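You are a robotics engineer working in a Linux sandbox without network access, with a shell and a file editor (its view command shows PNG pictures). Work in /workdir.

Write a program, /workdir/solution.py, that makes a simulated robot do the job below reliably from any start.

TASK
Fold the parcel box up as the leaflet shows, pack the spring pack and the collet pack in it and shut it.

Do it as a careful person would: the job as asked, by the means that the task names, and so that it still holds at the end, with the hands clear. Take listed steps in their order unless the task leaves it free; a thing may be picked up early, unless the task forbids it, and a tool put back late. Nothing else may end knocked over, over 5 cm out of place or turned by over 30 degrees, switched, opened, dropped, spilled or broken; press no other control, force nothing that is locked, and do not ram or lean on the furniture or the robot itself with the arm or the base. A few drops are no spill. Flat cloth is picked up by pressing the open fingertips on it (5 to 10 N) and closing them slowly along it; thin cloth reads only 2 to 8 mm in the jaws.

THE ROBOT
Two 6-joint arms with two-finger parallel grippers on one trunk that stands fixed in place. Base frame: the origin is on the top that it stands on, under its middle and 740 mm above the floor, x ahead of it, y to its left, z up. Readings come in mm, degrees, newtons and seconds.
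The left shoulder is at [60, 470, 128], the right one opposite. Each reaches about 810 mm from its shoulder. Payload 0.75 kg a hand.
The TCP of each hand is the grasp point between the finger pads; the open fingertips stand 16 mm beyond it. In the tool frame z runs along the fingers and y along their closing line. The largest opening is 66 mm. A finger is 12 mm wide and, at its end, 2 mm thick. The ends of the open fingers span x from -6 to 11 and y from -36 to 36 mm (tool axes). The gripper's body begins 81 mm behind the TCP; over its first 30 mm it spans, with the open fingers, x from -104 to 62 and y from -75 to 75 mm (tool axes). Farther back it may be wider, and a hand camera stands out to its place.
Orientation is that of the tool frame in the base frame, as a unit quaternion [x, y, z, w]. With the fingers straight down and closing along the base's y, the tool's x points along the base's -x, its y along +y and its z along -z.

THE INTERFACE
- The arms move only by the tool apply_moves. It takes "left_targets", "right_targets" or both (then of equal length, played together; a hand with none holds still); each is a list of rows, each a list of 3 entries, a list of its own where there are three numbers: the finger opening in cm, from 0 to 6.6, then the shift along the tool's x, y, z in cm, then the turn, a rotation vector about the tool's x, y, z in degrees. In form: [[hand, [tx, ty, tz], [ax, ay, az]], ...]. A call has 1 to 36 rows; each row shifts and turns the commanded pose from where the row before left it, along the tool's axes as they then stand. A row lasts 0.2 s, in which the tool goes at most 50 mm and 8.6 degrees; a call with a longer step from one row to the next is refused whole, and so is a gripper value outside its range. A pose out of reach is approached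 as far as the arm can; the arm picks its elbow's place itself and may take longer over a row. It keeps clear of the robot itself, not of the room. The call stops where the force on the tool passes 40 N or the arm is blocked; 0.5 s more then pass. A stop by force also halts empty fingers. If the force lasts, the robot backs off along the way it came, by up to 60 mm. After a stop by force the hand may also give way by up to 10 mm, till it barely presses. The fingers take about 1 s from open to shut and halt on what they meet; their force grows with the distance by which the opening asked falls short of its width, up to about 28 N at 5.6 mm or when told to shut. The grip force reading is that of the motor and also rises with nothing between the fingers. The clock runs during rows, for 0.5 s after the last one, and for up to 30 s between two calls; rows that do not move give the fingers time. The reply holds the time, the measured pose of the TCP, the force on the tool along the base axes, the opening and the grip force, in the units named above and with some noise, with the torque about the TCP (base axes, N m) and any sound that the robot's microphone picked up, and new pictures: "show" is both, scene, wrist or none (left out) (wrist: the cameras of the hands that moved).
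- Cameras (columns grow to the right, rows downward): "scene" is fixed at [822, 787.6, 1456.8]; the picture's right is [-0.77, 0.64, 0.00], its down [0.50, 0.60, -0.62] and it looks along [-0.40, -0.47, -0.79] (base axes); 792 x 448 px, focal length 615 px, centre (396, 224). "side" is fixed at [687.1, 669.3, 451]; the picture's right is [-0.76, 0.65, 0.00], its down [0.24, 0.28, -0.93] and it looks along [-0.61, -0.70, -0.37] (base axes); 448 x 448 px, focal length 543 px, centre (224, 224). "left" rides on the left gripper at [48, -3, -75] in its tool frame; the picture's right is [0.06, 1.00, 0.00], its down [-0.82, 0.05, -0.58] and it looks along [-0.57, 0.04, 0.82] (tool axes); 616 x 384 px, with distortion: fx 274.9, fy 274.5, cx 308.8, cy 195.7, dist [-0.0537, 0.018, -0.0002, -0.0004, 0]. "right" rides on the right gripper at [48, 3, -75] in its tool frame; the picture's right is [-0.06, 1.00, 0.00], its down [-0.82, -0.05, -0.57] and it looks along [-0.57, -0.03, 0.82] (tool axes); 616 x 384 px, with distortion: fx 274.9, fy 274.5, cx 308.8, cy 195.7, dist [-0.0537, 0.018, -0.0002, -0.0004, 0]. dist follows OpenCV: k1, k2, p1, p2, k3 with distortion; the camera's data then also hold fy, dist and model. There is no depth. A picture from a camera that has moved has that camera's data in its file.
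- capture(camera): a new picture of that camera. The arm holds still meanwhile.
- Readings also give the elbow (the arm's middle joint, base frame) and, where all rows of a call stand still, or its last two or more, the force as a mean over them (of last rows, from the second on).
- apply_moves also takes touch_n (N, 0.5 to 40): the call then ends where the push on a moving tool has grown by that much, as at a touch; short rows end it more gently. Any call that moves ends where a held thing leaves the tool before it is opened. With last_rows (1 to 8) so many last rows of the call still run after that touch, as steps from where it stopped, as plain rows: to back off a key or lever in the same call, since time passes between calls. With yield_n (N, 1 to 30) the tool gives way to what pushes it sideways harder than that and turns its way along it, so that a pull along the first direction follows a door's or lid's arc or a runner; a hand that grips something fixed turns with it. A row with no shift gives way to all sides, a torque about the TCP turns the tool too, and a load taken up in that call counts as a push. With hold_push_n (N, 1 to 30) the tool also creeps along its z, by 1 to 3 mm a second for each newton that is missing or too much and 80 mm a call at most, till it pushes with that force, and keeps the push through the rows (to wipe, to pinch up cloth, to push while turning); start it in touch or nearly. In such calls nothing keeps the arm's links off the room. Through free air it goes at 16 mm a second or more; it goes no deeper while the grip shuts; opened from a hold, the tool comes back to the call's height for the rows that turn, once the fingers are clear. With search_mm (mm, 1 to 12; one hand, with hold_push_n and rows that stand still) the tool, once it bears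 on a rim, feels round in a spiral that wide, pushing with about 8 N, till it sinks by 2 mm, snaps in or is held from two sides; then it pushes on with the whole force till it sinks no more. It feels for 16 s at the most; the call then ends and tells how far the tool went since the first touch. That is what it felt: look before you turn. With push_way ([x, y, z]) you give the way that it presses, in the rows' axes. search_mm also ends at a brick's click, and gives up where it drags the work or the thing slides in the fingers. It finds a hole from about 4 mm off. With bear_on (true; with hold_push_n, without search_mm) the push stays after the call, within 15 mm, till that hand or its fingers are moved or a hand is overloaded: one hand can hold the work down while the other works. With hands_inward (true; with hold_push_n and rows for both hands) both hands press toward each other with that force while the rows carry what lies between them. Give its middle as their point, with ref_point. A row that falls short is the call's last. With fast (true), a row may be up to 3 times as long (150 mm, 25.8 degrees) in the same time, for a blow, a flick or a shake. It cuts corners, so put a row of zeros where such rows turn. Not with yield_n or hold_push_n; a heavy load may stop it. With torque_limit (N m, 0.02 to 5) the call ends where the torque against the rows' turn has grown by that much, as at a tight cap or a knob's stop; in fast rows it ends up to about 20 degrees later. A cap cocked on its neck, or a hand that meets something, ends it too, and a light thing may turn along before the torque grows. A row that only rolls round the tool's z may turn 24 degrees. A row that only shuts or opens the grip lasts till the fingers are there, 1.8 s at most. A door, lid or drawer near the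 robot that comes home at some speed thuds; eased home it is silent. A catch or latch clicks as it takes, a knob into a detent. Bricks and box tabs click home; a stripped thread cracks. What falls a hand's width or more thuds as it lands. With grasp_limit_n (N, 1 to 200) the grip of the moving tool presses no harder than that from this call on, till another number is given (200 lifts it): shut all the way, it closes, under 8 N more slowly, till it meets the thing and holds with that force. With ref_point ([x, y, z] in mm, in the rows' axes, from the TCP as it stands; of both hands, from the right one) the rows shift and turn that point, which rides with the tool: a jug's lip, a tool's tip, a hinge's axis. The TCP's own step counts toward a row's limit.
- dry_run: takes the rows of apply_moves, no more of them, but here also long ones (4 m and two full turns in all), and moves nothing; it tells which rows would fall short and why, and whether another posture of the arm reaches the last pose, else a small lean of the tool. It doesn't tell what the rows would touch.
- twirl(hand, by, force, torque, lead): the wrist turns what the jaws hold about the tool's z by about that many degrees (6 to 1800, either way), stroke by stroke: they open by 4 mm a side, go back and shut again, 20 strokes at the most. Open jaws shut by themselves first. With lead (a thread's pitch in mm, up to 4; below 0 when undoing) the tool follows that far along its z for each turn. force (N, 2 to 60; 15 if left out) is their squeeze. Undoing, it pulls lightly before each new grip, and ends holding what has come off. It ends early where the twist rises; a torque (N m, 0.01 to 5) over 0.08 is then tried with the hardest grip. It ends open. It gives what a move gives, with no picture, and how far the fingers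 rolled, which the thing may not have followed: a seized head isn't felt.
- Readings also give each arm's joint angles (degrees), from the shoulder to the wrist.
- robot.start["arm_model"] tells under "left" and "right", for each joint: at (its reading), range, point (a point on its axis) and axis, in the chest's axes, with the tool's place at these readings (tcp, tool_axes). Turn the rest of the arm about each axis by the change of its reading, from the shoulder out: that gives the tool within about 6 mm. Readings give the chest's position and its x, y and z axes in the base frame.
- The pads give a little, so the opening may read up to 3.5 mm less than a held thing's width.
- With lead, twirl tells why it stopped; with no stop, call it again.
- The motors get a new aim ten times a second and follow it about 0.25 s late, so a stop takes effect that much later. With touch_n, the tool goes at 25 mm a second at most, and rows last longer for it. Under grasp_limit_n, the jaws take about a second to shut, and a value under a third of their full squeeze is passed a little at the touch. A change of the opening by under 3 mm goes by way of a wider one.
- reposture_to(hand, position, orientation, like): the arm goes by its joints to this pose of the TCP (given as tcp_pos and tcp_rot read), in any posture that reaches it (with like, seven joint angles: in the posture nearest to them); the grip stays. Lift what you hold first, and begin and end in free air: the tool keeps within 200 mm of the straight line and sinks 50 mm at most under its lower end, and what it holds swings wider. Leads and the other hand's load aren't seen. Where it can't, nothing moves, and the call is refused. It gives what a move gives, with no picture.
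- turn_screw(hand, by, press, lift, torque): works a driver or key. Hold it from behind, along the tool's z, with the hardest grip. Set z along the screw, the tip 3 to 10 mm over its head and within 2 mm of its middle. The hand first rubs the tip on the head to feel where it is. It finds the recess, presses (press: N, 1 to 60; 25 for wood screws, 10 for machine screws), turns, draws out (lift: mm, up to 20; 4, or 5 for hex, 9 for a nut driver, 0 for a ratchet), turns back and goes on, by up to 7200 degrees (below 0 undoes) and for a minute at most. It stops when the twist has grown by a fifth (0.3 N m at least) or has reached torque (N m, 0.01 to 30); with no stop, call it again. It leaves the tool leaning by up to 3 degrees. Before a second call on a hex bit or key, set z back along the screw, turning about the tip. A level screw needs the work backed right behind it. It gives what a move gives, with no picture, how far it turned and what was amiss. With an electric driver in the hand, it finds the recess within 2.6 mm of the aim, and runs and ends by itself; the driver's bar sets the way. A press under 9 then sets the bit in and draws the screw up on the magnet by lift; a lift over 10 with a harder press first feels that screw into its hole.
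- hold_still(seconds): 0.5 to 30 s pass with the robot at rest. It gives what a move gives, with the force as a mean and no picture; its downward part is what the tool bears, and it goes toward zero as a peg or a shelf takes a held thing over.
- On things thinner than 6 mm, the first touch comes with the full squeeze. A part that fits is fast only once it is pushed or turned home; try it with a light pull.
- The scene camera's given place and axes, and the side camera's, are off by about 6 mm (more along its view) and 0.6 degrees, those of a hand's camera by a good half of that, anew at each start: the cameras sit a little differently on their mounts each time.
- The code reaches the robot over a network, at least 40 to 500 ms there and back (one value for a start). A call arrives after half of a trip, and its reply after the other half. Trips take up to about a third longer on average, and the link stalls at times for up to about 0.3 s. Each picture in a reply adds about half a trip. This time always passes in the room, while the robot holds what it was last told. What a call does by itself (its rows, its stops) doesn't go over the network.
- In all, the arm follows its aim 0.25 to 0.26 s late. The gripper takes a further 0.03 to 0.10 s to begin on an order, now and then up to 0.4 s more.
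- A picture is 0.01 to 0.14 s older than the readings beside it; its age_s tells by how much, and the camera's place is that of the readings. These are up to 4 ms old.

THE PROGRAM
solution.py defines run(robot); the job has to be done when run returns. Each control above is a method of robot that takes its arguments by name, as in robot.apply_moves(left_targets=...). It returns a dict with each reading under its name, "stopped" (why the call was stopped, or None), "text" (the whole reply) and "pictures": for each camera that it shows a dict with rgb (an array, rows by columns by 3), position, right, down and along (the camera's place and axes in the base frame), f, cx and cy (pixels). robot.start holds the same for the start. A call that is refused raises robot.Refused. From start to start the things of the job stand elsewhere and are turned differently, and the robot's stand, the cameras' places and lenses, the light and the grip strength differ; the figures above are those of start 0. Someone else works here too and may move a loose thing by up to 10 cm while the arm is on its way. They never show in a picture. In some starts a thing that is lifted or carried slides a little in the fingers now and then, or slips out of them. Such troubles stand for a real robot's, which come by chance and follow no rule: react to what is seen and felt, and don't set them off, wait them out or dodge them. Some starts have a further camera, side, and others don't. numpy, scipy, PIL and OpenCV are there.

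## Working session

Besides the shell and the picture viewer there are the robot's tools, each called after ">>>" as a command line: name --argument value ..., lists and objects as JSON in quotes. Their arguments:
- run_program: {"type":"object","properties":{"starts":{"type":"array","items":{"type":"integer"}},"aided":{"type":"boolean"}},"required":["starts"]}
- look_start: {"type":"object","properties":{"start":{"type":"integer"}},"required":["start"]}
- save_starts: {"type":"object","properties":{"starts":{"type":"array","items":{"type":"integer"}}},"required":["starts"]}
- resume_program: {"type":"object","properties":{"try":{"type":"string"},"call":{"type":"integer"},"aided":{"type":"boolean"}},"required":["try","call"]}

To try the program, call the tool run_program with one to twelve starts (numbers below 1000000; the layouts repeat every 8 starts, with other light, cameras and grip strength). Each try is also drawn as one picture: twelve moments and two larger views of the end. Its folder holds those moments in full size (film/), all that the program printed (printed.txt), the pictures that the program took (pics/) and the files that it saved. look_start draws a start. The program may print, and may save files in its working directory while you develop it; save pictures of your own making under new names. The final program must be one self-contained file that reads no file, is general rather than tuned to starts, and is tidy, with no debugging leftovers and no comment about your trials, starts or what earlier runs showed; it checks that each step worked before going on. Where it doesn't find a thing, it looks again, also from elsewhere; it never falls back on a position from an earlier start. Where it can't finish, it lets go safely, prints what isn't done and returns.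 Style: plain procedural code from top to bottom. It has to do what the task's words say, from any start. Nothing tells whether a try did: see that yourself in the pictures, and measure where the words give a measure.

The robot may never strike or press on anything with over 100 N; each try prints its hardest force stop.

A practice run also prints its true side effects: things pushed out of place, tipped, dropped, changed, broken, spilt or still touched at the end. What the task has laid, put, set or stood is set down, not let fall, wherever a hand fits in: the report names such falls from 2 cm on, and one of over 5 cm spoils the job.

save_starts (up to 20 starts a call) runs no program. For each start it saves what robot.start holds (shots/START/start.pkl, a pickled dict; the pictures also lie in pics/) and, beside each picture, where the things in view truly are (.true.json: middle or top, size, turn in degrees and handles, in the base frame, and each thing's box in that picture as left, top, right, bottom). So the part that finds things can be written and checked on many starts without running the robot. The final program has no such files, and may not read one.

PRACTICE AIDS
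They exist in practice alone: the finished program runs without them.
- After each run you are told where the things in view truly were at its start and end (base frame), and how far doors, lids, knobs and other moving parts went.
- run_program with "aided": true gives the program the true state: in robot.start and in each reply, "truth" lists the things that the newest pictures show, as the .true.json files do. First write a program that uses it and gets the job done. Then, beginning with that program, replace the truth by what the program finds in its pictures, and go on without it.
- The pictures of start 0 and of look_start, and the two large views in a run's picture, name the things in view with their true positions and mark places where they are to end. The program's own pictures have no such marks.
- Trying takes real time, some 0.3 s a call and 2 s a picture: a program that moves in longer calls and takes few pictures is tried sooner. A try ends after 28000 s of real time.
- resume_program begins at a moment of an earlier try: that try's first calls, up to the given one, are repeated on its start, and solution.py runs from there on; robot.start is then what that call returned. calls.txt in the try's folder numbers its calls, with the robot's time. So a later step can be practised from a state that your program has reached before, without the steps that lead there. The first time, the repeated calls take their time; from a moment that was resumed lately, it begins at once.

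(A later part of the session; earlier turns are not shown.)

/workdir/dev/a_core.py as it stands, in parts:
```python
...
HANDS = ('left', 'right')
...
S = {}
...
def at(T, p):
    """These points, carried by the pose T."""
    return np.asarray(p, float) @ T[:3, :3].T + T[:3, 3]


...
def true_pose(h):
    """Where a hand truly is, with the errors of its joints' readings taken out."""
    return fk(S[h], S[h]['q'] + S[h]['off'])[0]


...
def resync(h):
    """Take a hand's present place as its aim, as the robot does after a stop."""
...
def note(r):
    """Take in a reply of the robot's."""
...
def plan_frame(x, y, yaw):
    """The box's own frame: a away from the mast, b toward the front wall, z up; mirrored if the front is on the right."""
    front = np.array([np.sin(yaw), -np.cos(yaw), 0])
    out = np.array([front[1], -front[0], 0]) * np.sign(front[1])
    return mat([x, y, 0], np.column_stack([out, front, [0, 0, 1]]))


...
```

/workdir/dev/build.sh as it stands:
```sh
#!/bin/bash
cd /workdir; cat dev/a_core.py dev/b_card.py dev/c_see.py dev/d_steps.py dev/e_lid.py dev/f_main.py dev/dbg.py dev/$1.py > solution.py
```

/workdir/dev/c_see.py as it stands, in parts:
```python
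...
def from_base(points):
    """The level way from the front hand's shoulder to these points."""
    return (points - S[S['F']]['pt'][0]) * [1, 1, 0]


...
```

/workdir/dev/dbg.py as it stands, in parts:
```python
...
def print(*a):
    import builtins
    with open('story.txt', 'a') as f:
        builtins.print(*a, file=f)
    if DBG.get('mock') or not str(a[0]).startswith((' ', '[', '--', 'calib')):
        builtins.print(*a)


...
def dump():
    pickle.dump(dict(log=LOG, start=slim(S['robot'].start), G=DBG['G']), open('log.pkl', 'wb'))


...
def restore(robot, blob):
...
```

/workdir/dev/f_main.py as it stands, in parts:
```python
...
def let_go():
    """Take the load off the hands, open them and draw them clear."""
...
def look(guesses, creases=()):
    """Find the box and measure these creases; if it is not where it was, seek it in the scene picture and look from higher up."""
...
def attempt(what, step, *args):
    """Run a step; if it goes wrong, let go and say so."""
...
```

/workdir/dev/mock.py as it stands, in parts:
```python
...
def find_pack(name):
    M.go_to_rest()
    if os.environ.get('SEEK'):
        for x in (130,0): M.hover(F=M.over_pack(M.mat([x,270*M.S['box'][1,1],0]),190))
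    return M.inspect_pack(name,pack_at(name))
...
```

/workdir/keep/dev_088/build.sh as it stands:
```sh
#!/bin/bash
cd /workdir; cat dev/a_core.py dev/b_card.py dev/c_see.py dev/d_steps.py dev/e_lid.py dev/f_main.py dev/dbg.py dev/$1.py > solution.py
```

View /workdir/runs/088_start131/pics/427_left.png

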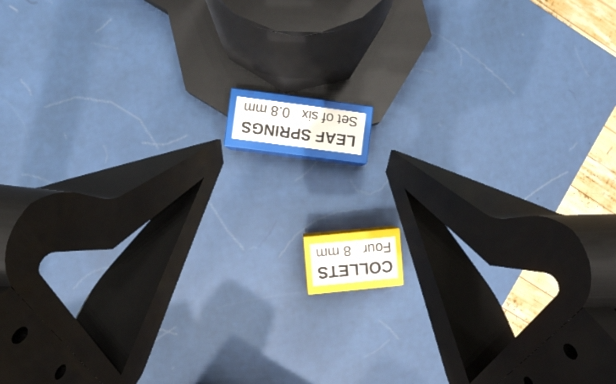

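```bash
cd /workdir && ls runs/087_start120 | head -30; ls runs | tail -20; cat runs/087_start120/story.txt | head -40; sed -n 1435,1513p solution.py; grep -n "def hover" -A48 solution.py; grep -n "def from_base" -A6 solution.py
```

```text
calls.txt
ck14.pkl
ck15.pkl
film
film.png
log.pkl
pics
printed.txt
solution.py
story.txt
086_start119
086_start120
086_start121
086_start122
086_start123
087_start117
087_start119
087_start120
088_start124
088_start125
088_start126
088_start127
088_start128
088_start129
088_start130
088_start131
088_start132
088_start133
088_start134
088_start135
calibrated 7 [164.7  -3.1] [-0.  -0.1  0.2  1.4 -1.1 -0. ] [-1.1 -0.2  0.   1.8  1.7  0.5]
[11] t=48 look q0.65 [164.9  -3.3] err[ 0.4 -0.1  0.1] moved[-0.1 -0.  -0. ] |
-- 14 packing the spring pack 11
  [16] collet clear 1.05 [217.3 250.3   0. ] 160 (array([217.1, 250.4,   9. ]), 161.0, 0)
  [21] spring clear 1.12 [ 80.1 305.2   0. ] 25 (array([ 80.6, 305.6,   9. ]), -155.0, 0)
[28] t=99 look q0.65 [165.   -3.5] err[ 0.5 -0.3  0. ] moved[-0.4  0.1 -0.1] |
  [33] spring clear 1.14 [105.7 255.9   0. ] 25 (array([106.2, 256.4,   9. ]), -156.0, 0)
  [35] spring clear 1.22 [104.6 255.4   0. ] 25 (array([106.2, 256.4,   9. ]), -156.0, 0)
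      l at[-83.6 251.8   3.1] off[ 1.7 -0.7  0.1] F[-0.3  0.6 10.4] g44.4
  [45] spring clear 0.93 [160.1 -37.4   3. ] 172 (array([160.5, -37.1,  12. ]), 173.0, 0)
[47] t=147 look q0.65 [164.7  -3.5] err[ 0.3 -0.3  0.1] moved[-0.5  0.3 -0. ] |
-- 15 packing the collet pack 47
  [52] collet clear 1.04 [217.7 250.8   0. ] 160 (array([217.1, 250.4,   9. ]), 161.0, 0)
  [54] collet clear 1.18 [216.6 251.3   0. ] 160 (array([217.1, 250.4,   9. ]), 161.0, 0)
      l at[ 27.8 258.1   3.3] off[0.5 0.  0.3] F[1.2 0.9 6.7] g44.4
  [64] collet clear 1.16 [169.3  26.8   3. ] 175 (array([169.1,  26.8,  12. ]), 175.0, 0)
  [66] spring clear 0.91 [160.1 -37.4   3. ] 172 (array([160.5, -37.1,  12. ]), 173.0, 0)
[68] t=197 look q0.65 [164.6  -3.4] err[ 0.2 -0.3  0.1] moved[-0.3  0.3 -0.1] |
DONE


def attempt(what, step, *args):
    """Run a step; if it goes wrong, let go and say so."""
    try:
        step(*args)
        return True
    except Mishap as mishap:
        print(f'Trouble with {what}: {mishap}.')
        let_go()
        return False


def bring_to(nearest, farthest, b):
    """Have the box square to the robot, so far ahead of the mast and b toward the front hand, where both hands have room."""
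    side, margin = np.sign(S['box'][1, 1]), min(14, (farthest - nearest) / 2)
    for _ in range(6):
        x = S['box'][0, 3]
        place = plan_frame(np.clip(x, nearest + margin, farthest - margin), b * side, np.pi * (side > 0))
        if nearest <= x <= farthest and abs(S['box'][1, 3] - b * side) < 9 and apart(place, S['box'])[1] < 3:
            return
        attempt('sliding the box', slide_box if S['folds']['front'] > 75 else slide_blank, place)
        look([S['folds']])


def secure(what, place, outcome, step, *args):
    """Repeat a step till it has worked. The outcome gives the usual and the least angle of each crease that it bends."""
    for _ in range(5):
        if place:
            bring_to(*place)
        guesses = [{**S['folds'], **{name: usual for name, (usual, _) in outcome.items()}}, S['folds']]
        smooth = attempt(what, step, *args)
        look(guesses[::1 if smooth else -1] if outcome else guesses[:1], outcome)
        if (smooth or outcome) and all(S['folds'][name] >= least for name, (_, least) in outcome.items()):
            return
    raise Stuck(f'{what} keeps going wrong')


# Joint angles from which the hands' cameras survey the flat blank.
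SURVEY = [[-21, -24, 144, 57, 90, 50], [23, 3, 115, 33, 87, -85], [46, 16, 81, 15, 86, -128],
          [108, 1, 124, -50, 75, -54], [114, -7, 128, -53, 71, 24], [63, -8, 118, 30, 55, 72], [55, -11, 111, 6, 72, -36]]


def stages():
    """The job's steps: what each does, where the box has to be for it, its outcome, and its function."""
    middle, forward, ways = (206, 218, -20), (220, 232, 66), (1, -1)
    open_lid = {'back': (25, 12), 'lid': (0, -9)}
    latched = {'front': (90, 80), 'top': (84, 0), 'inner': (95, 0),
               **{name: (89, 0) for s in ways for name in (('side', s), ('ear', s, 1))}}
    return [('the far side wall', (160, 197, -25), {('side', 1): (66, 55)}, fold_side, 1),
            ('the near side wall', (219, 231, -32), {('side', -1): (66, 55)}, fold_side, -1),
            *[('an ear', middle, {('ear', s, e): (71, 55)}, fold_ear, s, e) for e in ways for s in (-1, 1)],
            ('the crease of the inner wall', middle, {'front': (1, -9), 'top': (61, 45)}, crease_top),
            ('the front wall', middle, {'front': (48, 38), 'top': (50, 35)}, raise_front),
            ('the inner wall', middle, latched, roll_front),
            ('the tabs', None, {}, lock_tabs),
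            ('the back wall', forward, {**open_lid, 'flap': (0, -9), **{('ear', s, -1): (82, 0) for s in ways}}, raise_back),
            *[('a wing', forward, {**open_lid, ('wing', s): (56, 40)}, crease_wing, s) for s in ways],
            ('the flap', forward, {**open_lid, 'flap': (60, 40)}, crease_flap),
            ('packing the spring pack', None, {}, fill_box, 'spring'),
            ('packing the collet pack', None, {}, fill_box, 'spring', 'collet'),
            ('tucking the wings in', forward, {'back': (90, 75), 'lid': (59, 40), **{('wing', s): (87, 0) for s in ways}}, tuck_wings),
            ('shutting the lid', None, {'lid': (91, 84), 'flap': (89, 75)}, tuck_flap)]


def run(robot):
    begin(robot)
    steps = stages()
    try:
        if not any(attempt('the survey', survey) for _ in range(3)):
            raise Stuck('the flat blank cannot be made out')
        look([S['folds']])
        while steps:
            secure(*steps[0])
            steps.pop(0)
        print('The box is folded, packed and shut.')
    except (Stuck, Mishap, np.linalg.LinAlgError) as trouble:
        let_go()
        print(f'Giving up, as {trouble}. Not done: ' + ', '.join(dict.fromkeys(step[0] for step in steps)) + '.')
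723:def hover(**poses):
724-    """Go through free air to where a step begins."""
725-    hands = [S[role] for role in poses]
726-    move({S[role]: [pose] for role, pose in poses.items()}, joints=True, rest=2)
727-    for h in hands:
728-        if apart(true_pose(h), goal(h))[0] > 6:
729-            doubt(h)
730-        learn(h)
731-
732-
733-def hold_down(h, T, force=22):
734-    """Lower the fingertips to pose T and press down there."""
735-    move({h: [(raised(T, 12), None)]}, free=[h])
736-    move({h: [(T, None), (pressed(h, T, -force * UP), None)]}, step=8)
737-
738-
739-def lift_off(h, T):
740-    move({h: [(T, None), (raised(T, 90), None)]})
741-
742-
743-def check_grip(h, least, most):
744-    """Make sure that a hand's opening fits what it should be holding."""
745-    if not least <= S['last'][h + '_grip_width'] <= most:
746-        raise Mishap(f"the {h} hand's grip reads {S['last'][h + '_grip_width']} mm")
747-
748-
749-def on_panel(name, folds, along, r, face=0):
750-    """A point r from a panel's crease, and the panel's outward direction, with the creases at these angles."""
751-    _, point, out, _ = PANELS[name]
752-    P, out = panel_pose(name, {**S['folds'], **folds}), np.array([*out, 0.0])
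753-    return at(P, np.array([*point, 1.5 + 1.5 * face]) + along * np.abs(out[[1, 0, 2]]) + r * out), P[:3, :3] @ out
754-
755-
756-def flap_grasp(name, folds, along, x, r=22, slant=0):
757-    """The grasp over the free edge of a panel, reaching to r from its crease."""
758-    p, way = on_panel(name, folds, along, r)
759-    return tool(p, -way - slant * np.array(x), x, (3, 0, 16))
760-
761-
762-def edge_finger(h, name, along, x, angle, r, lean, gap=66, force=0):
763-    """The pose and opening that put the outer fingertip under a flap, r from its crease, bearing on it with this force."""
764-    out = np.array([*PANELS[name][2], 0.0])
765-    tip = 3, np.sign(np.cross(-UP, x) @ out) * gap / 2, 16
766-    T = tool(on_panel(name, {name: angle}, along, r, -1)[0], -tilted(out, lean), x, tip)
767-    return pressed(h, T, force * tilted(-out, angle), tip), gap
768-
769-
770-def bend_over(h, name, along, x, r, start, most):
771-    """Pinch a flap that stands between the fingers and bend it far over, so that it stays up."""
661:def from_base(points):
662-    """The level way from the front hand's shoulder to these points."""
663-    return (points - S[S['F']]['pt'][0]) * [1, 1, 0]
664-
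665-
666-def search_pack(view, name, centre, reach, cell, floor):
667-    """Where a pack shows, by its white label in a coloured rim or, upturned, by its plain outline: how clearly, and its pose.
```

```bash
cd /workdir && tail -3 runs/087_start120/solution.py; dev/build.sh exp10; echo "ONLY = [14]" >> solution.py; grep -n "def attempt" -A12 dev/f_main.py; grep -n "def let_go" -A40 solution.py; sed -n 666,722p keep/final_088.py
```

```text
    finally:
        dump()
ONLY=[14,15]
82:def attempt(what, step, *args):
83-    """Run a step; if it goes wrong, let go and say so."""
84-    try:
85-        step(*args)
86-        return True
87-    except Mishap as mishap:
88-        print(f'Trouble with {what}: {mishap}.')
89-        trace()  # DEBUG
90-        let_go()
91-        return False
92-
93-
94-def bring_to(nearest, farthest, b):
1422:def let_go():
1423-    """Take the load off the hands, open them and draw them clear."""
1424-    def ease(h):
1425-        return true_pose(h), S[h]['grip']
1426-
1427-    def release(h):
1428-        width = S['last'][h + '_grip_width']
1429-        return None, min(66, width + 14) if S[h]['grip'] < width - 0.8 else S[h]['grip']
1430-
1431-    def back_off(h):
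1432-        return goal(h) @ mat([0, 0, -35]), None
1433-
1434-    def rise(h):
1435-        return raised(goal(h), np.clip(160 - at(goal(h), HULL)[:, 2].min(), 0, 150)), None
1436-
1437-    for aim in (ease, release, back_off, rise):
1438-        for h in HANDS:
1439-            try:
1440-                move({h: [aim(h)]}, step=10, rest=3)
1441-            except Mishap as mishap:
1442-                print(f'While letting go: {mishap}.')
1443-
1444-
1445-def survey():
1446-    """Find the blank, in the scene picture or else from the hands, and learn from views of it where each hand truly is."""
1447-    scene, shots = scene_view(), []
1448-    for q in np.radians(SURVEY):
1449-        n = 1 + int(max(np.degrees(np.abs(q - S[h]['goal']).max()) for h in HANDS) / 7)
1450-        play({h: [(p, 66) for p in np.linspace(S[h]['goal'], q, n + 1)[1:]] for h in HANDS}, rest=2, free=HANDS, show='wrist')
1451-        shots += [(h, S[h]['q'], S['last']['pictures'][h]) for h in HANDS]
1452-    for h in HANDS:
1453-        S[h]['traits'] = camera_traits([picture for hand, _, picture in shots if hand == h])
1454-    for views in ([scene], [make_view(picture, camera_pose(h, q), *S[h]['traits']) for h, q, picture in shots]):
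1455-        finds = [search_box(views, plan_frame(210, 0, yaw), S['folds'], 150, range(-30, 31, 3), 10) for yaw in (0, np.pi)]
1456-        arms, box, agreeing = calibrate(shots, max(finds, key=lambda find: find[0])[1])
1457-        if agreeing >= 5:
1458-            break
1459-    else:
1460-        raise Mishap('the views of the flat blank do not agree')
1461-    for h in HANDS:
1462-        correct_arm(h, *arms[h])
def search_pack(view, name, centre, reach, cell, floor):
    """Where a pack shows, by its white label in a coloured rim or, upturned, by its plain outline: how clearly, and its pose.

    Up to half of its rim may be hidden by the arm's base."""
    length, strong, weak = PACKS[name]
    tint = np.log((view['rgb'][..., strong] + 10) / (view['rgb'][..., weak] + 10))
    maps = np.dstack([np.abs(tint) + (view['rgb'].max(2) < 90), tint]).astype(np.float32)
    grid = np.arange(-reach - 60, reach + 61, cell)
    plane = np.stack(np.meshgrid(grid, grid, [0]), -1)[:, :, 0]

    def along_sides(image, inset):
        """For each place of the pack, the image's mean on strips so far inside its two ends and the halves of its two sides."""
        ends, sides = (cv2.blur(image, tuple(int(w / cell) | 1 for w in window)) for window in ((2, 30), (length / 3, 2)))
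        return np.array([np.roll(ends, round(s * (length / 2 - inset) / cell), 1) for s in (1, -1)] +
                        [np.roll(sides, (round(s * (22.5 - inset) / cell), round(t * length / 4 / cell)), (0, 1))
                         for s in (1, -1) for t in (1, -1)])

    best = 0, None
    for yaw in np.radians(np.arange(0, 180, 2 * cell)):
        T = mat([*centre[:2], floor], rotm([0, 0, yaw]))
        top, foot = (cv2.remap(maps, np.float32(project(view, view['T'], at(T, plane) + z * UP)), None, cv2.INTER_LINEAR) for z in (18, 0))
        rim = along_sides(top[..., 1], 2.5)
        hidden = along_sides(np.float32(np.linalg.norm(from_base(at(T, plane)), axis=-1) < 72), 8) > 0.25
        label = np.where(hidden, 0.4 * (hidden.sum(0) < 4), rim - along_sides(top[..., 0], 8))
        around = np.minimum(along_sides(top[..., 1], -3), along_sides(foot[..., 1], -3))
        plain = np.minimum(rim, along_sides(foot[..., 1], 2.5)) - around.clip(0.3)
        score = np.maximum(label.min(0) + 0.3 * label.mean(0), plain.min(0)) * (np.hypot(plane[..., 0], plane[..., 1]) <= reach)
        if score.max() > best[0]:
            best = score.max(), T @ mat(plane.reshape(-1, 3)[score.argmax()])
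    return best


# ---- Folding the box ----

def toward(h):
    """The way from the box toward this hand's shoulder."""
    return np.array([0, 1.0 if h == S['F'] else -1.0, 0])


def tilted(way, degrees):
    """The upward direction, tilted toward way."""
    return np.sin(np.radians(degrees)) * np.asarray(way, float) + np.cos(np.radians(degrees)) * UP


def raised(T, height):
    return mat(T[:3, 3] + height * UP, T[:3, :3])


def holding_pose(h, a, b, lean):
    """The pose in which a hand holds the card down at (a, b), leaning toward its shoulder."""
    return tool([a, b, 3], -tilted(toward(h), lean), toward(h), (8, 0, 16))


def rest_pose(h):
    return tool(toward(h) * 190 + [20, 0, 170], -tilted(toward(h), 10), toward(h))
```

>>> run_program --starts '[131]' --aided true

```text
start 131: the program ran to its end; ended at 151 s after 47 calls; force stops 0; side effects: none; picture: runs/089_start131/film.png
truly, at the start (base frame, mm): parcel box middle [211.0, -2.0, 2.0], turned 173.0 degrees; spring pack middle [67.0, 313.0, 9.0], turned -155.0 degrees; parcel box inside top [210.0, -4.0, 3.0], turned 173.0 degrees; collet pack middle [200.0, 322.0, 9.0], turned -144.0 degrees; parcel box left lid wing middle [287.0, -258.0, 2.0], turned to 0.0 degrees (shut 90.0, open 0.0); parcel box lid flap middle [166.0, -354.0, 2.0], turned to 0.0 degrees (shut 90.0, open 0.0); parcel box inner wall middle [234.0, 179.0, 2.0], turned to -0.0 degrees (shut 90.0, open 0.0); parcel box wall top middle [230.0, 150.0, 2.0], turned to -0.0 degrees (shut 90.0, open 0.0); parcel box lid middle [180.0, -241.0, 2.0], turned to 0.0 degrees (shut 90.0, open 0.0); parcel box front wall middle [226.0, 120.0, 2.0], turned to -0.0 degrees (shut 90.0, open 0.0); parcel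 box left front ear middle [343.0, 105.0, 2.0], turned to -0.0 degrees (shut 90.0, open 0.0); parcel box left back ear middle [312.0, -138.0, 2.0], turned to 0.0 degrees (shut 90.0, open 0.0); parcel box right front ear middle [109.0, 134.0, 2.0], turned to -0.0 degrees (shut 90.0, open 0.0); parcel box back wall middle [195.0, -124.0, 2.0], turned to -0.0 degrees (shut 90.0, open 0.0); parcel box right lid wing middle [73.0, -231.0, 2.0], turned to 0.0 degrees (shut 90.0, open 0.0)
truly, at the end (base frame, mm): parcel box middle [211.0, -2.0, 2.0], turned 173.0 degrees; spring pack middle [207.0, -35.0, 12.0], turned 173.0 degrees; parcel box inside top [210.0, -4.0, 3.0], turned 173.0 degrees; collet pack middle [200.0, 322.0, 9.0], turned -144.0 degrees; parcel box inner wall middle [234.0, 179.0, 2.0], turned to -0.0 degrees (shut 90.0, open 0.0); parcel box wall top middle [230.0, 150.0, 2.0], turned to -0.0 degrees (shut 90.0, open 0.0); parcel box lid middle [180.0, -241.0, 2.0], turned to -0.0 degrees (shut 90.0, open 0.0); parcel box front wall middle [226.0, 120.0, 2.0], turned to -0.0 degrees (shut 90.0, open 0.0); parcel box back wall middle [195.0, -124.0, 2.0], turned to 0.0 degrees (shut 90.0, open 0.0); parcel box left lid wing middle [287.0, -258.0, 2.0], turned to -0.0 degrees (shut 90.0, open 0.0); parcel box left front ear middle [343.0, 105.0, 2.0], turned to -0.0 degrees (shut 90.0, open 0.0); parcel box left back ear middle [312.0, -138.0, 2.0], turned to 0.0 degrees (shut 90.0, open 0.0); parcel box right lid wing middle [73.0, -231.0, 2.0], turned to 0.0 degrees (shut 90.0, open 0.0); parcel box right front ear middle [109.0, 134.0, 2.0], turned to 0.0 degrees (shut 90.0, open 0.0); parcel box right back ear middle [78.0, -109.0, 2.0], turned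 to 0.0 degrees (shut 90.0, open 0.0); parcel box lid flap middle [166.0, -354.0, 2.0], turned to -0.0 degrees (shut 90.0, open 0.0)
truly, parts that move: parcel box left lid wing turns from 90 (shut) to 0 (open) degrees: 0 at the start, 0 to 0 on the way, -0 at the end; parcel box lid flap turns from 90 (shut) to 0 (open) degrees: 0 at the start, 0 to 0 on the way, -0 at the end; parcel box inner wall turns from 90 (shut) to 0 (open) degrees: -0 at the start, -0 to -0 on the way, -0 at the end; parcel box wall top turns from 90 (shut) to 0 (open) degrees: -0 at the start, -0 to -0 on the way, -0 at the end; parcel box lid turns from 90 (shut) to 0 (open) degrees: 0 at the start, 0 to 0 on the way, -0 at the end; parcel box front wall turns from 90 (shut) to 0 (open) degrees: -0 at the start, -0 to -0 on the way, -0 at the end; parcel box left front ear turns from 90 (shut) to 0 (open) degrees: -0 at the start, -0 to -0 on the way, -0 at the end; parcel box left back ear turns from 90 (shut) to 0 (open) degrees: 0 at the start, 0 to 0 on the way, 0 at the end
DONE
```

```bash
cd /workdir && cat runs/089_start131/story.txt; sed -n 255,335p runs/088_start131/calls.txt | paste - - - - ; ls runs/088_start131/pics | grep -v json | awk -F_ '$1>=290' | paste -s -d' '; cat dev/resume.sh; cat dev/exp17.py
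```

```text
calibrated 7 [202.4  -2.3] [-0.3  0.2  0.4  0.9  1.8  0.5] [-0.9 -0.4 -0.3  2.4  3.3 -2.4]
[11] t=48 look q0.53 [203.3  -2.5] err[ 0.9 -0.1  0. ] moved[0. 0. 0.] |
-- 14 packing the spring pack 11
  [16] collet clear 0.77 [190.6 322.1   0. ] 38 (array([191.8, 321.7,   9. ]), -144.0, 0)
  [21] spring clear 0.99 [ 57.8 311.7   0. ] 25 (array([ 58.7, 312.8,   9. ]), -155.0, 0)
[28] t=103 look q0.53 [202.9  -2.5] err[ 0.5 -0.2  0. ] moved[-0.9  0.1 -0. ] |
  [33] spring clear 0.97 [ 58.1 251.3   0. ] 25 (array([ 58.7, 252.8,   9. ]), -155.0, 0)
  [35] spring clear 1.07 [ 58.1 251.3   0. ] 25 (array([ 58.7, 252.8,   9. ]), -155.0, 0)
      l at[-172.1  236.     3.4] off[0.7 0.5 0.4] F[ 0.5  0.8 10.1] g44.1
  [45] spring clear 0.82 [198.7 -35.3   3. ] 172 (array([198.4, -35.3,  12. ]), 173.0, 0)
[47] t=150 look q0.53 [202.9  -2.3] err[0.5 0.  0. ] moved[-0.5  0.2 -0. ] |
DONE
255 768.6 s apply_moves	256 776.9 s apply_moves	257 778.7 s apply_moves	258 780.9 s apply_moves
259 782.7 s apply_moves	260 785.9 s apply_moves	261 791.9 s apply_moves	262 795.3 s apply_moves
263 797.5 s apply_moves	264 799.0 s apply_moves	265 801.0 s apply_moves	266 806.0 s apply_moves
267 807.0 s apply_moves	268 811.2 s apply_moves	269 811.5 s capture	270 812.7 s apply_moves
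271 823.5 s apply_moves	272 824.5 s apply_moves	273 831.6 s apply_moves	274 831.9 s capture
275 833.0 s apply_moves	276 843.9 s apply_moves	277 844.9 s apply_moves	278 851.3 s apply_moves
279 853.1 s apply_moves	280 854.7 s apply_moves	281 857.3 s apply_moves	282 859.3 s apply_moves
283 862.3 s apply_moves	284 863.3 s apply_moves	285 865.2 s apply_moves	286 865.5 s capture
287 866.6 s apply_moves	288 874.8 s apply_moves	289 875.8 s apply_moves	290 878.6 s apply_moves
291 880.2 s apply_moves	292 881.8 s apply_moves	293 883.4 s apply_moves	294 885.0 s apply_moves
295 886.6 s apply_moves	296 888.8 s apply_moves	297 891.0 s apply_moves	298 894.4 s apply_moves
299 896.0 s apply_moves	300 899.8 s apply_moves	301 900.8 s apply_moves	302 903.6 s apply_moves
303 903.9 s capture	304 905.1 s apply_moves	305 916.4 s apply_moves	306 917.4 s apply_moves
307 924.9 s apply_moves	308 925.2 s capture	309 926.4 s apply_moves	310 934.3 s apply_moves
311 935.3 s apply_moves	312 938.1 s apply_moves	313 939.7 s apply_moves	314 941.3 s apply_moves
315 942.9 s apply_moves	316 944.5 s apply_moves	317 946.1 s apply_moves	318 948.3 s apply_moves
319 950.5 s apply_moves	320 953.9 s apply_moves	321 955.6 s apply_moves	322 959.4 s apply_moves
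323 960.4 s apply_moves	324 962.2 s apply_moves	325 962.5 s capture	326 963.7 s apply_moves
327 974.8 s apply_moves	328 975.8 s apply_moves	329 983.3 s apply_moves	330 983.6 s capture
331 984.8 s apply_moves	332 992.7 s apply_moves	333 993.8 s apply_moves	334 996.5 s apply_moves
335 998.1 s apply_moves			
290_left.png 290_right.png 303_left.png 303_right.png 316_left.png 316_right.png 318_scene.png 319_left.png 319_right.png 321_left.png 323_scene.png 324_left.png 324_right.png 326_left.png 333_left.png 333_right.png 335_scene.png 336_left.png 336_right.png 338_left.png 350_left.png 350_right.png 352_scene.png 353_left.png 353_right.png 355_left.png 357_scene.png 358_left.png 358_right.png 360_left.png 372_left.png 372_right.png 374_scene.png 375_left.png 375_right.png 377_left.png 379_scene.png 380_left.png 380_right.png 382_left.png 394_left.png 394_right.png 396_scene.png 397_left.png 397_right.png 399_left.png 401_scene.png 402_left.png 402_right.png 404_left.png 417_left.png 417_right.png 419_scene.png 420_left.png 420_right.png 422_left.png 424_scene.png 425_left.png 425_right.png 427_left.png 439_left.png 439_right.png
#!/bin/bash
# resume.sh RUN_startS stage [last] [exp]: build solution.py that goes on from that stage's checkpoint; prints the call number
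cd /workdir; dev/build.sh ${4:-exp10}
python3 - "$@" <<'P'
import sys,base64,pickle
b=open(f'runs/{sys.argv[1]}/ck{sys.argv[2]}.pkl','rb').read()
open('solution.py','a').write(f"\nBLOB = {base64.b64encode(b)!r}\nLAST = {sys.argv[3] if len(sys.argv)>3 else 99}\n")
print('try',sys.argv[1],'call',pickle.loads(b)['n'])
P


class Late:
    """Swallow the first calls, then pass them on."""
    def __init__(self, robot, skip):
        self.robot, self.skip, self.start, self.Refused, self.n = robot, skip, robot.start, robot.Refused, 0

    def apply_moves(self, **k):
        self.n += 1
        if self.n <= self.skip:
            return {**self.start, 'stopped': None, 'text': '', 'left_grip_width': 9}
        for h in HANDS:
            rows = k.get(h + '_targets')
        if self.n == self.skip + 1 and PIECES > 1:
            n = len(k['left_targets'])
            cut = np.linspace(0, n, PIECES + 1).astype(int)
            for i, j in zip(cut, cut[1:]):
                r = self.robot.apply_moves(**{key: rows[i:j] for key, rows in k.items()})
                note(r)
                snap(f'piece {j}/{n}'); where(S['F']); where(S['K'])
            return r
        return self.robot.apply_moves(**k)

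    def capture(self, **k):
        return self.robot.capture(**k)


PIECES = 4


def run(robot):
    global learn, snap, where
    restore(robot, BLOB)
    late = S['robot'] = Late(robot, 12)
    real = learn, snap, where
    learn = lambda h: None
    snap = lambda *a: late.n >= late.skip and real[1](*a)
    where = lambda *a: late.n >= late.skip and real[2](*a)
    try:
        tuck_wings()
        snap('end')
    finally:
        dump()
```

```bash
cd /workdir && python3 - <<'P'
from PIL import Image
ims=[Image.open(f'runs/088_start131/pics/{n}.png').convert('RGB') for n in ('321_left','326_left','336_left','338_left')]
W=Image.new('RGB',(1232,768))
for i,im in enumerate(ims): W.paste(im,((i%2)*616,(i//2)*384))
W.save('/tmp/v131.png')
P
cat runs/088_start131/pics/338_left.json; cat runs/088_start131/pics/326_left.json
```

```text
{"position": [131.3, 339.3, 215.7], "right": [0.8585, 0.5115, 0.0367], "down": [0.5098, -0.859, 0.0474], "along": [0.0558, -0.022, -0.9982], "f": 274.9, "cx": 308.8, "cy": 195.7, "fy": 274.5, "dist": [-0.0537, 0.018, -0.0002, -0.0004, 0], "model": "radial", "age_s": 0.016}{"position": [17.2, 274.7, 211.6], "right": [-0.4586, 0.8875, -0.0452], "down": [0.7185, 0.4002, 0.569], "along": [0.523, 0.2284, -0.8211], "f": 274.9, "cx": 308.8, "cy": 195.7, "fy": 274.5, "dist": [-0.0537, 0.018, -0.0002, -0.0004, 0], "model": "radial", "age_s": 0.039}
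```

View /tmp/v131.png

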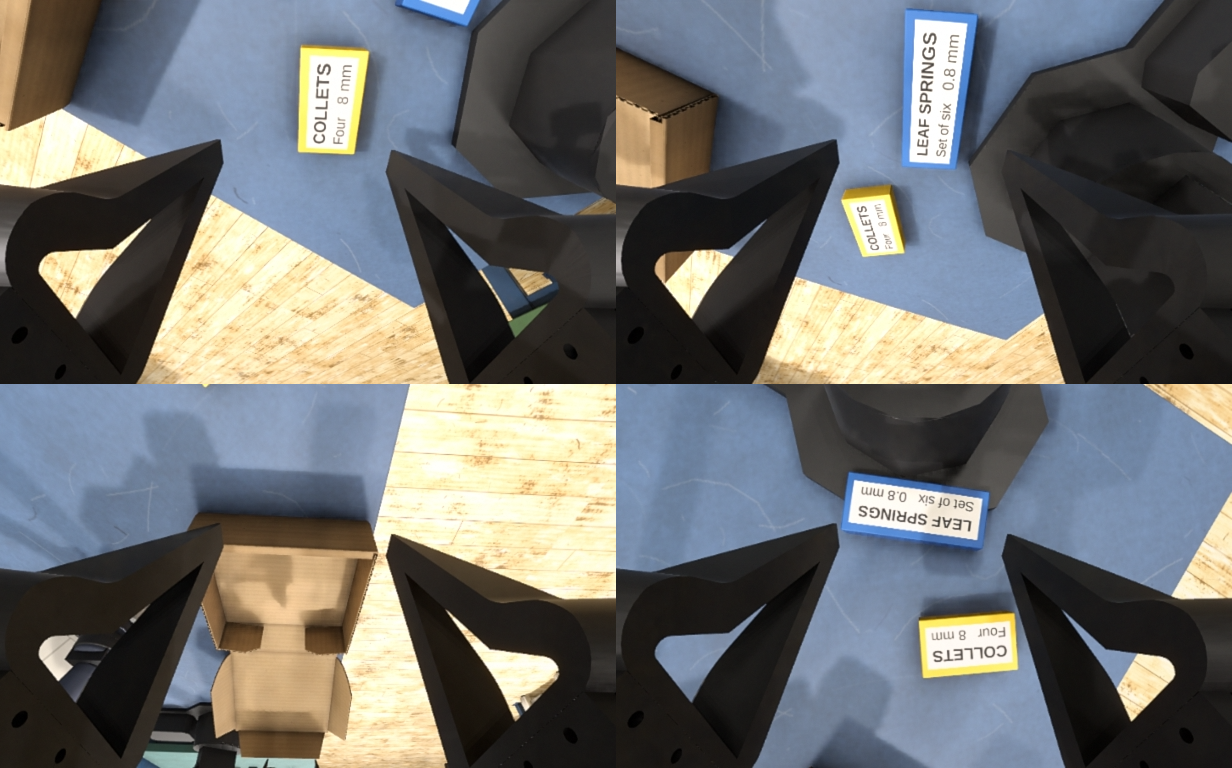

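```bash
cd /workdir && cat dev/exp16.py; cat runs/061*/story.txt | head -60; grep -n "def look" -A42 keep/final_088.py | head -90; grep -n "def go_to_rest" -A12 keep/final_088.py; grep -n "def correct_arm" -A16 keep/final_088.py
```

```text
def run(robot):
    begin(Counted(robot))
    h='left'; S['F'],S['K']=HANDS; S['box']=plan_frame(226,66,np.pi)
    hover(F=(tool([-130,200,140],-UP,[-1,0,0]),66))
    o=S[h]['pt'][0]*[1,1,0]
    print(' lim',np.degrees(S[h]['lim']).round().tolist(),o)
    def probe(az,lean,roll,g,z=20,skew=0):
        out=np.array([np.cos(np.radians(az)),np.sin(np.radians(az)),0])
        way=rotm([0,0,np.radians(skew)])@out
        R=frame(-tilted(way,lean),-way)@rotm([0,0,np.radians(roll)])
        rows=[];cur=S[h]['cmd']
        for r,zz in ((210,150),(210,z),(50,z)):
            T=mat(o+r*out+zz*UP-R@[3,0,16],R)
            D=inv(cur)@T; cur=T; rows.append([g/10,(D[:3,3]/10).tolist(),np.degrees(rotv(D[:3,:3])).tolist()])
        try: t=robot.dry_run(left_targets=rows)['text']
        except robot.Refused as e: t='REF '+str(e)
        m=re.findall(r'row (\d): [^;]*?(body|reach|limit|joint|itself)[^;]*; short by ([\d.]+)',t)
        return 'ok' if 'short' not in t else '/'.join(f'{a}{b[0]}{float(c)+50*(a=="3"):.0f}' for a,b,c in m[:1]) or t[40:120]
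    for lean,roll,g in [(10,0,0),(25,0,0),(25,0,66),(25,90,0),(25,90,66),(25,180,0),(35,0,0),(45,0,0),(55,0,0)]:
        print(' ',lean,roll,g,*[probe(az,lean,roll,g) for az in range(-150,-14,15)])
    for z in (5,12,30,45,60):
        print('  z',z,*[probe(az,25,0,0,z) for az in range(-150,-14,15)])
    for skew in (-60,-30,30,60):
        print('  skew',skew,*[probe(az,35,0,0,20,skew) for az in range(-150,-14,15)])
 lim [[-175.0, 175.0], [-104.0, 70.0], [2.0, 178.0], [-175.0, 175.0], [-105.0, 126.0], [-175.0, 175.0]] [ 60. 470.   0.]
  10 0 0 2b12 3b167 3b117 3b120 3b120 3b116 3b120 3b120 3b118 3b121
  25 0 0 3b194 3b150 3b111 3b113 3b111 3b108 3b114 3b114 3b113 3b114
  25 0 66 3b194 3b150 3b111 3b113 3b111 3b108 3b114 3b114 3b113 3b114
  25 90 0 1j141 1j114 1j85 1j55 1j25 3b135 3b143 3b149 3b149 3b145
  25 90 66 1j141 1j114 1j85 1j55 1j25 3b135 3b143 3b149 3b149 3b145
  25 180 0 1j18 1j13 1j9 1j6 1j3 1j1 1j2 1j5 1j5 1j6
  35 0 0 3b190 3b140 3b109 3b112 3b110 3b106 3b111 3b111 3b110 3b111
  45 0 0 3b188 3b129 3b106 3b108 3b108 3b103 3b108 3b110 3b108 3b110
  55 0 0 3b184 3b122 3b104 3b106 3b105 3b101 3b106 3b107 3b106 3b108
  z 5 3b194 3b150 3b106 3b108 3b106 3b104 3b109 3b109 3b108 3b110
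  z 12 3b194 3b150 3b107 3b110 3b108 3b105 3b111 3b111 3b110 3b111
  z 30 3b194 3b150 3b114 3b117 3b115 3b111 3b116 3b116 3b115 3b118
  z 45 3b193 3b145 3b115 3b117 3b115 3b111 3b117 3b117 3b116 3b119
  z 60 3b192 3b137 3b115 3b117 3b115 3b111 3b118 3b118 3b117 3b118
  skew -60 1j159 1j131 1j100 3b148 3b150 3b146 3b139 3b144 3b147 3b151
  skew -30 1j171 3b171 3b126 3b129 3b129 3b124 3b116 3b122 3b129 3b131
  skew 30 3b166 3b130 3b128 3b120 3b116 3b125 3b130 3b130 3b126 3b123
  skew 60 3b149 3b149 3b147 3b142 3b140 3b148 3b152 3b150 3b148 3b145
1425:def look(guesses, creases=()):
1426-    """Find the box and measure these creases; if it is not where it was, seek it in the scene picture and look from higher up."""
1427-    for height in (0, 60, 110):
1428-        attempt('drawing the hands back', go_to_rest, height)
1429-        fit, box, folds = locate(glance(HANDS), S['box'], guesses, creases)
1430-        if fit > SURE - 0.12:
1431-            S['box'], S['folds'] = box, folds
1432-            return
1433-        S['box'], creases = search_box([scene_view()], S['box'], folds, 150, range(-30, 31, 3), 8)[1], PANELS
1434-    raise Stuck('the box cannot be made out')
1435-
1436-
1437-def attempt(what, step, *args):
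1438-    """Run a step; if it goes wrong, let go and say so."""
1439-    try:
1440-        step(*args)
1441-        return True
1442-    except Mishap as mishap:
1443-        print(f'Trouble with {what}: {mishap}.')
1444-        let_go()
1445-        return False
1446-
1447-
1448-def bring_to(nearest, farthest, b):
1449-    """Have the box square to the robot, so far ahead of the mast and b toward the front hand, where both hands have room."""
1450-    side, margin = np.sign(S['box'][1, 1]), min(14, (farthest - nearest) / 2)
1451-    for _ in range(6):
1452-        x = S['box'][0, 3]
1453-        place = plan_frame(np.clip(x, nearest + margin, farthest - margin), b * side, np.pi * (side > 0))
1454-        if nearest <= x <= farthest and abs(S['box'][1, 3] - b * side) < 9 and apart(place, S['box'])[1] < 3:
1455-            return
1456-        attempt('sliding the box', slide_box if S['folds']['front'] > 75 else slide_blank, place)
1457-        look([S['folds']])
1458-
1459-
1460-def secure(what, place, outcome, step, *args):
1461-    """Repeat a step till it has worked. The outcome gives the usual and the least angle of each crease that it bends."""
1462-    for _ in range(5):
1463-        if place:
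1464-            bring_to(*place)
1465-        guesses = [{**S['folds'], **{name: usual for name, (usual, _) in outcome.items()}}, S['folds']]
1466-        smooth = attempt(what, step, *args)
1467-        look(guesses[::1 if smooth else -1] if outcome else guesses[:1], outcome)
1375:def go_to_rest(height=0):
1376-    """Take the hands to where their cameras overlook the box; the lid hand keeps above a lid that may stand half open."""
1377-    over_lid = 110 if 35 < S['folds']['back'] + S['folds']['lid'] < 100 else height
1378-    hover(F=(raised(rest_pose(S['F']), height), 66), K=(raised(rest_pose(S['K']), over_lid), 66))
1379-
1380-
1381-def let_go():
1382-    """Take the load off the hands, open them and draw them clear."""
1383-    def ease(h):
1384-        return true_pose(h), S[h]['grip']
1385-
1386-    def release(h):
1387-        width = S['last'][h + '_grip_width']
654:def correct_arm(h, off, stand, mount):
655-    """Build the errors that were found into an arm's model."""
656-    A = S[h]
657-    A.update(off=A['off'] + off, goal=A['goal'] + off, mount=mount, pt=at(stand, A['pt']), ax=A['ax'] @ stand[:3, :3].T,
658-             lim=A['lim'] + np.c_[np.maximum(off, 0), np.minimum(off, 0)], **{k: stand @ A[k] for k in ('stand', 'T', 'cmd')})
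659-
660-
661-def from_base(points):
662-    """The level way from the front hand's shoulder to these points."""
663-    return (points - S[S['F']]['pt'][0]) * [1, 1, 0]
664-
665-
666-def search_pack(view, name, centre, reach, cell, floor):
667-    """Where a pack shows, by its white label in a coloured rim or, upturned, by its plain outline: how clearly, and its pose.
668-
669-    Up to half of its rim may be hidden by the arm's base."""
670-    length, strong, weak = PACKS[name]
```

```bash
cd /workdir && cat > dev/exp26.py <<'P'


def take_over(robot):
    restore(robot, BLOB)
    note(robot.start)
    print('TEXT', robot.start['text'][:900])
    for h in HANDS:
        resync(h)
        S[h]['grip'] = 0 if robot.start[h + '_grip_width'] < 10 else 66
    S['box'] = DBG['G'] @ plan_frame(235, 66, np.radians(179))
    S['folds'].update({'front': 90, 'top': 84, 'inner': 95, 'back': 24, 'flap': 60, **{n: 89 for s in (1, -1) for n in (('side', s), ('ear', s, 1))},
                       **{('ear', s, -1): 82 for s in (1, -1)}, **{('wing', s): 55 for s in (1, -1)}})


def run(robot):
    global play
    take_over(robot)
    h = S['F']
    print('q', np.degrees(S[h]['q']), 'tip r', np.linalg.norm(from_base(at(true_pose(h), [0, 0, 16]))), at(true_pose(h), [0, 0, 16]))
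    real = note

    def noting(r):
        real(r)
        if 'out of reach' in r['text']:
            print('TEXT', r['text'][:500])
        p = at(true_pose(h), [0, 0, 16])
        c = at(S[h]['cmd'], [0, 0, 16])
        print('   tip', p, round(np.linalg.norm(from_base(p))), 'cmd', c, round(np.linalg.norm(from_base(c))), np.degrees(S[h]['q']).round())
    globals()['note'] = noting
    try:
        let_go()
        look([S['folds']])
        P = find_pack('spring')
        attempt('drawing', draw_from_base, 'spring', P)
        look([S['folds']])
        P = find_pack('spring')
    finally:
        dump()
P
dev/resume.sh 089_start131 14 99 exp26
```

```text
try 089_start131 call 11
```

>>> resume_program --try "088_start131" --call 291 --aided true

```text
start 131: the program ran to its end; ended at 951 s after 32 calls; force stops 0; side effects: none; picture: runs/090_start131/film.png
truly, at the start (base frame, mm): parcel box middle [211.0, -2.0, 2.0], turned 173.0 degrees; spring pack middle [67.0, 313.0, 9.0], turned -155.0 degrees; parcel box inside top [210.0, -4.0, 3.0], turned 173.0 degrees; collet pack middle [200.0, 322.0, 9.0], turned -144.0 degrees; parcel box left lid wing middle [287.0, -258.0, 2.0], turned to 0.0 degrees (shut 90.0, open 0.0); parcel box lid flap middle [166.0, -354.0, 2.0], turned to 0.0 degrees (shut 90.0, open 0.0); parcel box inner wall middle [234.0, 179.0, 2.0], turned to -0.0 degrees (shut 90.0, open 0.0); parcel box wall top middle [230.0, 150.0, 2.0], turned to -0.0 degrees (shut 90.0, open 0.0); parcel box lid middle [180.0, -241.0, 2.0], turned to 0.0 degrees (shut 90.0, open 0.0); parcel box front wall middle [226.0, 120.0, 2.0], turned to -0.0 degrees (shut 90.0, open 0.0); parcel box left front ear middle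 [343.0, 105.0, 2.0], turned to -0.0 degrees (shut 90.0, open 0.0); parcel box left back ear middle [312.0, -138.0, 2.0], turned to 0.0 degrees (shut 90.0, open 0.0); parcel box right front ear middle [109.0, 134.0, 2.0], turned to -0.0 degrees (shut 90.0, open 0.0); parcel box back wall middle [195.0, -124.0, 2.0], turned to -0.0 degrees (shut 90.0, open 0.0); parcel box right lid wing middle [73.0, -231.0, 2.0], turned to 0.0 degrees (shut 90.0, open 0.0)
truly, at the end (base frame, mm): parcel box middle [235.0, 66.0, 2.0], turned 179.0 degrees; spring pack middle [110.0, 389.0, 9.0], turned -156.0 degrees; parcel box inside top [235.0, 64.0, 3.0], turned 179.0 degrees; collet pack middle [200.0, 322.0, 9.0], turned -144.0 degrees; parcel box lid middle [231.0, -163.0, 60.0], turned to 0.3 degrees (shut 90.0, open 0.0); parcel box left lid wing middle [330.0, -161.0, 77.0], turned to 54.9 degrees (shut 90.0, open 0.0); parcel box lid flap middle [229.0, -249.0, 119.0], turned to 60.4 degrees (shut 90.0, open 0.0); parcel box right lid wing middle [132.0, -157.0, 77.0], turned to 55.0 degrees (shut 90.0, open 0.0); parcel box back wall middle [233.0, -55.0, 12.0], turned to 23.7 degrees (shut 90.0, open 0.0); parcel box left back ear middle [297.0, -33.0, 29.0], turned to 81.3 degrees (shut 90.0, open 0.0); parcel box right back ear middle [170.0, -31.0, 29.0], turned to 81.3 degrees (shut 90.0, open 0.0); parcel box right front ear middle [175.0, 160.0, 29.0], turned to 89.8 degrees (shut 90.0, open 0.0); parcel box wall top middle [237.0, 159.0, 55.0], turned to 84.2 degrees (shut 90.0, open 0.0); parcel box front wall middle [237.0, 162.0, 28.0], turned to 89.5 degrees (shut 90.0, open 0.0); parcel box inner wall middle [237.0, 155.0, 29.0], turned to 95.0 degrees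 (shut 90.0, open 0.0); parcel box left side middle [327.0, 64.0, 28.0], turned to 88.8 degrees (shut 90.0, open 0.0)
truly, parts that move: parcel box left lid wing turns from 90 (shut) to 0 (open) degrees: 0 at the start, 0 to 108.5 on the way, 54.9 at the end; parcel box lid flap turns from 90 (shut) to 0 (open) degrees: 0 at the start, -12.4 to 119.8 on the way, 60.4 at the end; parcel box inner wall turns from 90 (shut) to 0 (open) degrees: -0 at the start, -0 to 98.9 on the way, 95 at the end; parcel box wall top turns from 90 (shut) to 0 (open) degrees: -0 at the start, -0.4 to 96.9 on the way, 84.2 at the end; parcel box lid turns from 90 (shut) to 0 (open) degrees: 0 at the start, -1.5 to 15.4 on the way, 0.3 at the end; parcel box front wall turns from 90 (shut) to 0 (open) degrees: -0 at the start, -0.3 to 97.1 on the way, 89.5 at the end; parcel box left front ear turns from 90 (shut) to 0 (open) degrees: -0 at the start, -1.2 to 139.4 on the way, 89.8 at the end; parcel box left back ear turns from 90 (shut) to 0 (open) degrees: 0 at the start, -1.3 to 139.4 on the way, 81.3 at the end
TEXT t: 880.2
left_tcp_pos: [149.0, 369.7, 47.3]
left_tcp_rot: [0.413, 0.867, 0.122, -0.25]
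left_wrist_force: [0.8, -0.4, 3.8]
left_moment: [0.11, 0.17, 0.02]
left_grip_width: 0.2
left_finger_force: 25.8
left_joint angles: [49.7, -5.1, 0.0, 141.2, -0.9, 76.3, -0.7]
left_elbow: [77.7, 445.0, 432.0]
left hand out of reach, approached as far as the arm can: row 4 (row 4: the arm would meet the robot's body; short by 7.0 mm and 0.0 degrees)
right_tcp_pos: [248.7, -116.9, 182.9]
right_tcp_rot: [-0.692, 0.715, 0.046, 0.09]
right_wrist_force: [-0.3, -0.8, -0.4]
right_moment: [0.0, -0.01, 0.0]
right_grip_width: 66.0
right_finger_force: 0.0
right_joint angles: [60.8, 1.0, 0.0, 98.3, 2.2, 69.4, -27.9]
right_elbow: [89.8, -411.4, 427.8]
left joints allow a turn about the tool's z of: [170.0, -170.0]
chest position: [0.1, -0.1, 128.2]
chest axes: [[1.0, 0.0, 0.0], [0.0, 1.0, 0.0], [0.0, 0.0, 1.0]]
q [ 49.8  -5.1 141.2  -0.9  76.2  -0.7] tip r 116.68852416798035 [135.4 382.7  36.9]
ASTRAY left (np.float64(6.956982523402623), np.float64(1.2574926943048785))
TEXT t: 917.4
left_tcp_pos: [148.3, 369.0, 46.0]
left_tcp_rot: [0.414, 0.865, 0.123, -0.254]
left_wrist_force: [0.2, -1.9, 3.5]
left_moment: [0.2, 0.09, 0.0]
left_grip_width: 0.0
left_finger_force: 24.5
left_joint angles: [50.0, -4.4, 0.0, 141.0, -0.9, 76.3, -0.8]
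left_elbow: [84.5, 442.7, 429.8]
left hand out of reach, approached as far as the arm can: row 4 (row 4: the arm would meet the robot's body; short by 5.0 mm and 0.0 degrees)
right_tcp_pos: [248.0, -118.8, 179.6]
right_tcp_rot: [-0.69, 0.71
Trouble with drawing: a pose was out of reach.
ASTRAY left (np.float64(7.514177028356836), np.float64(1.1816954697698745))
```

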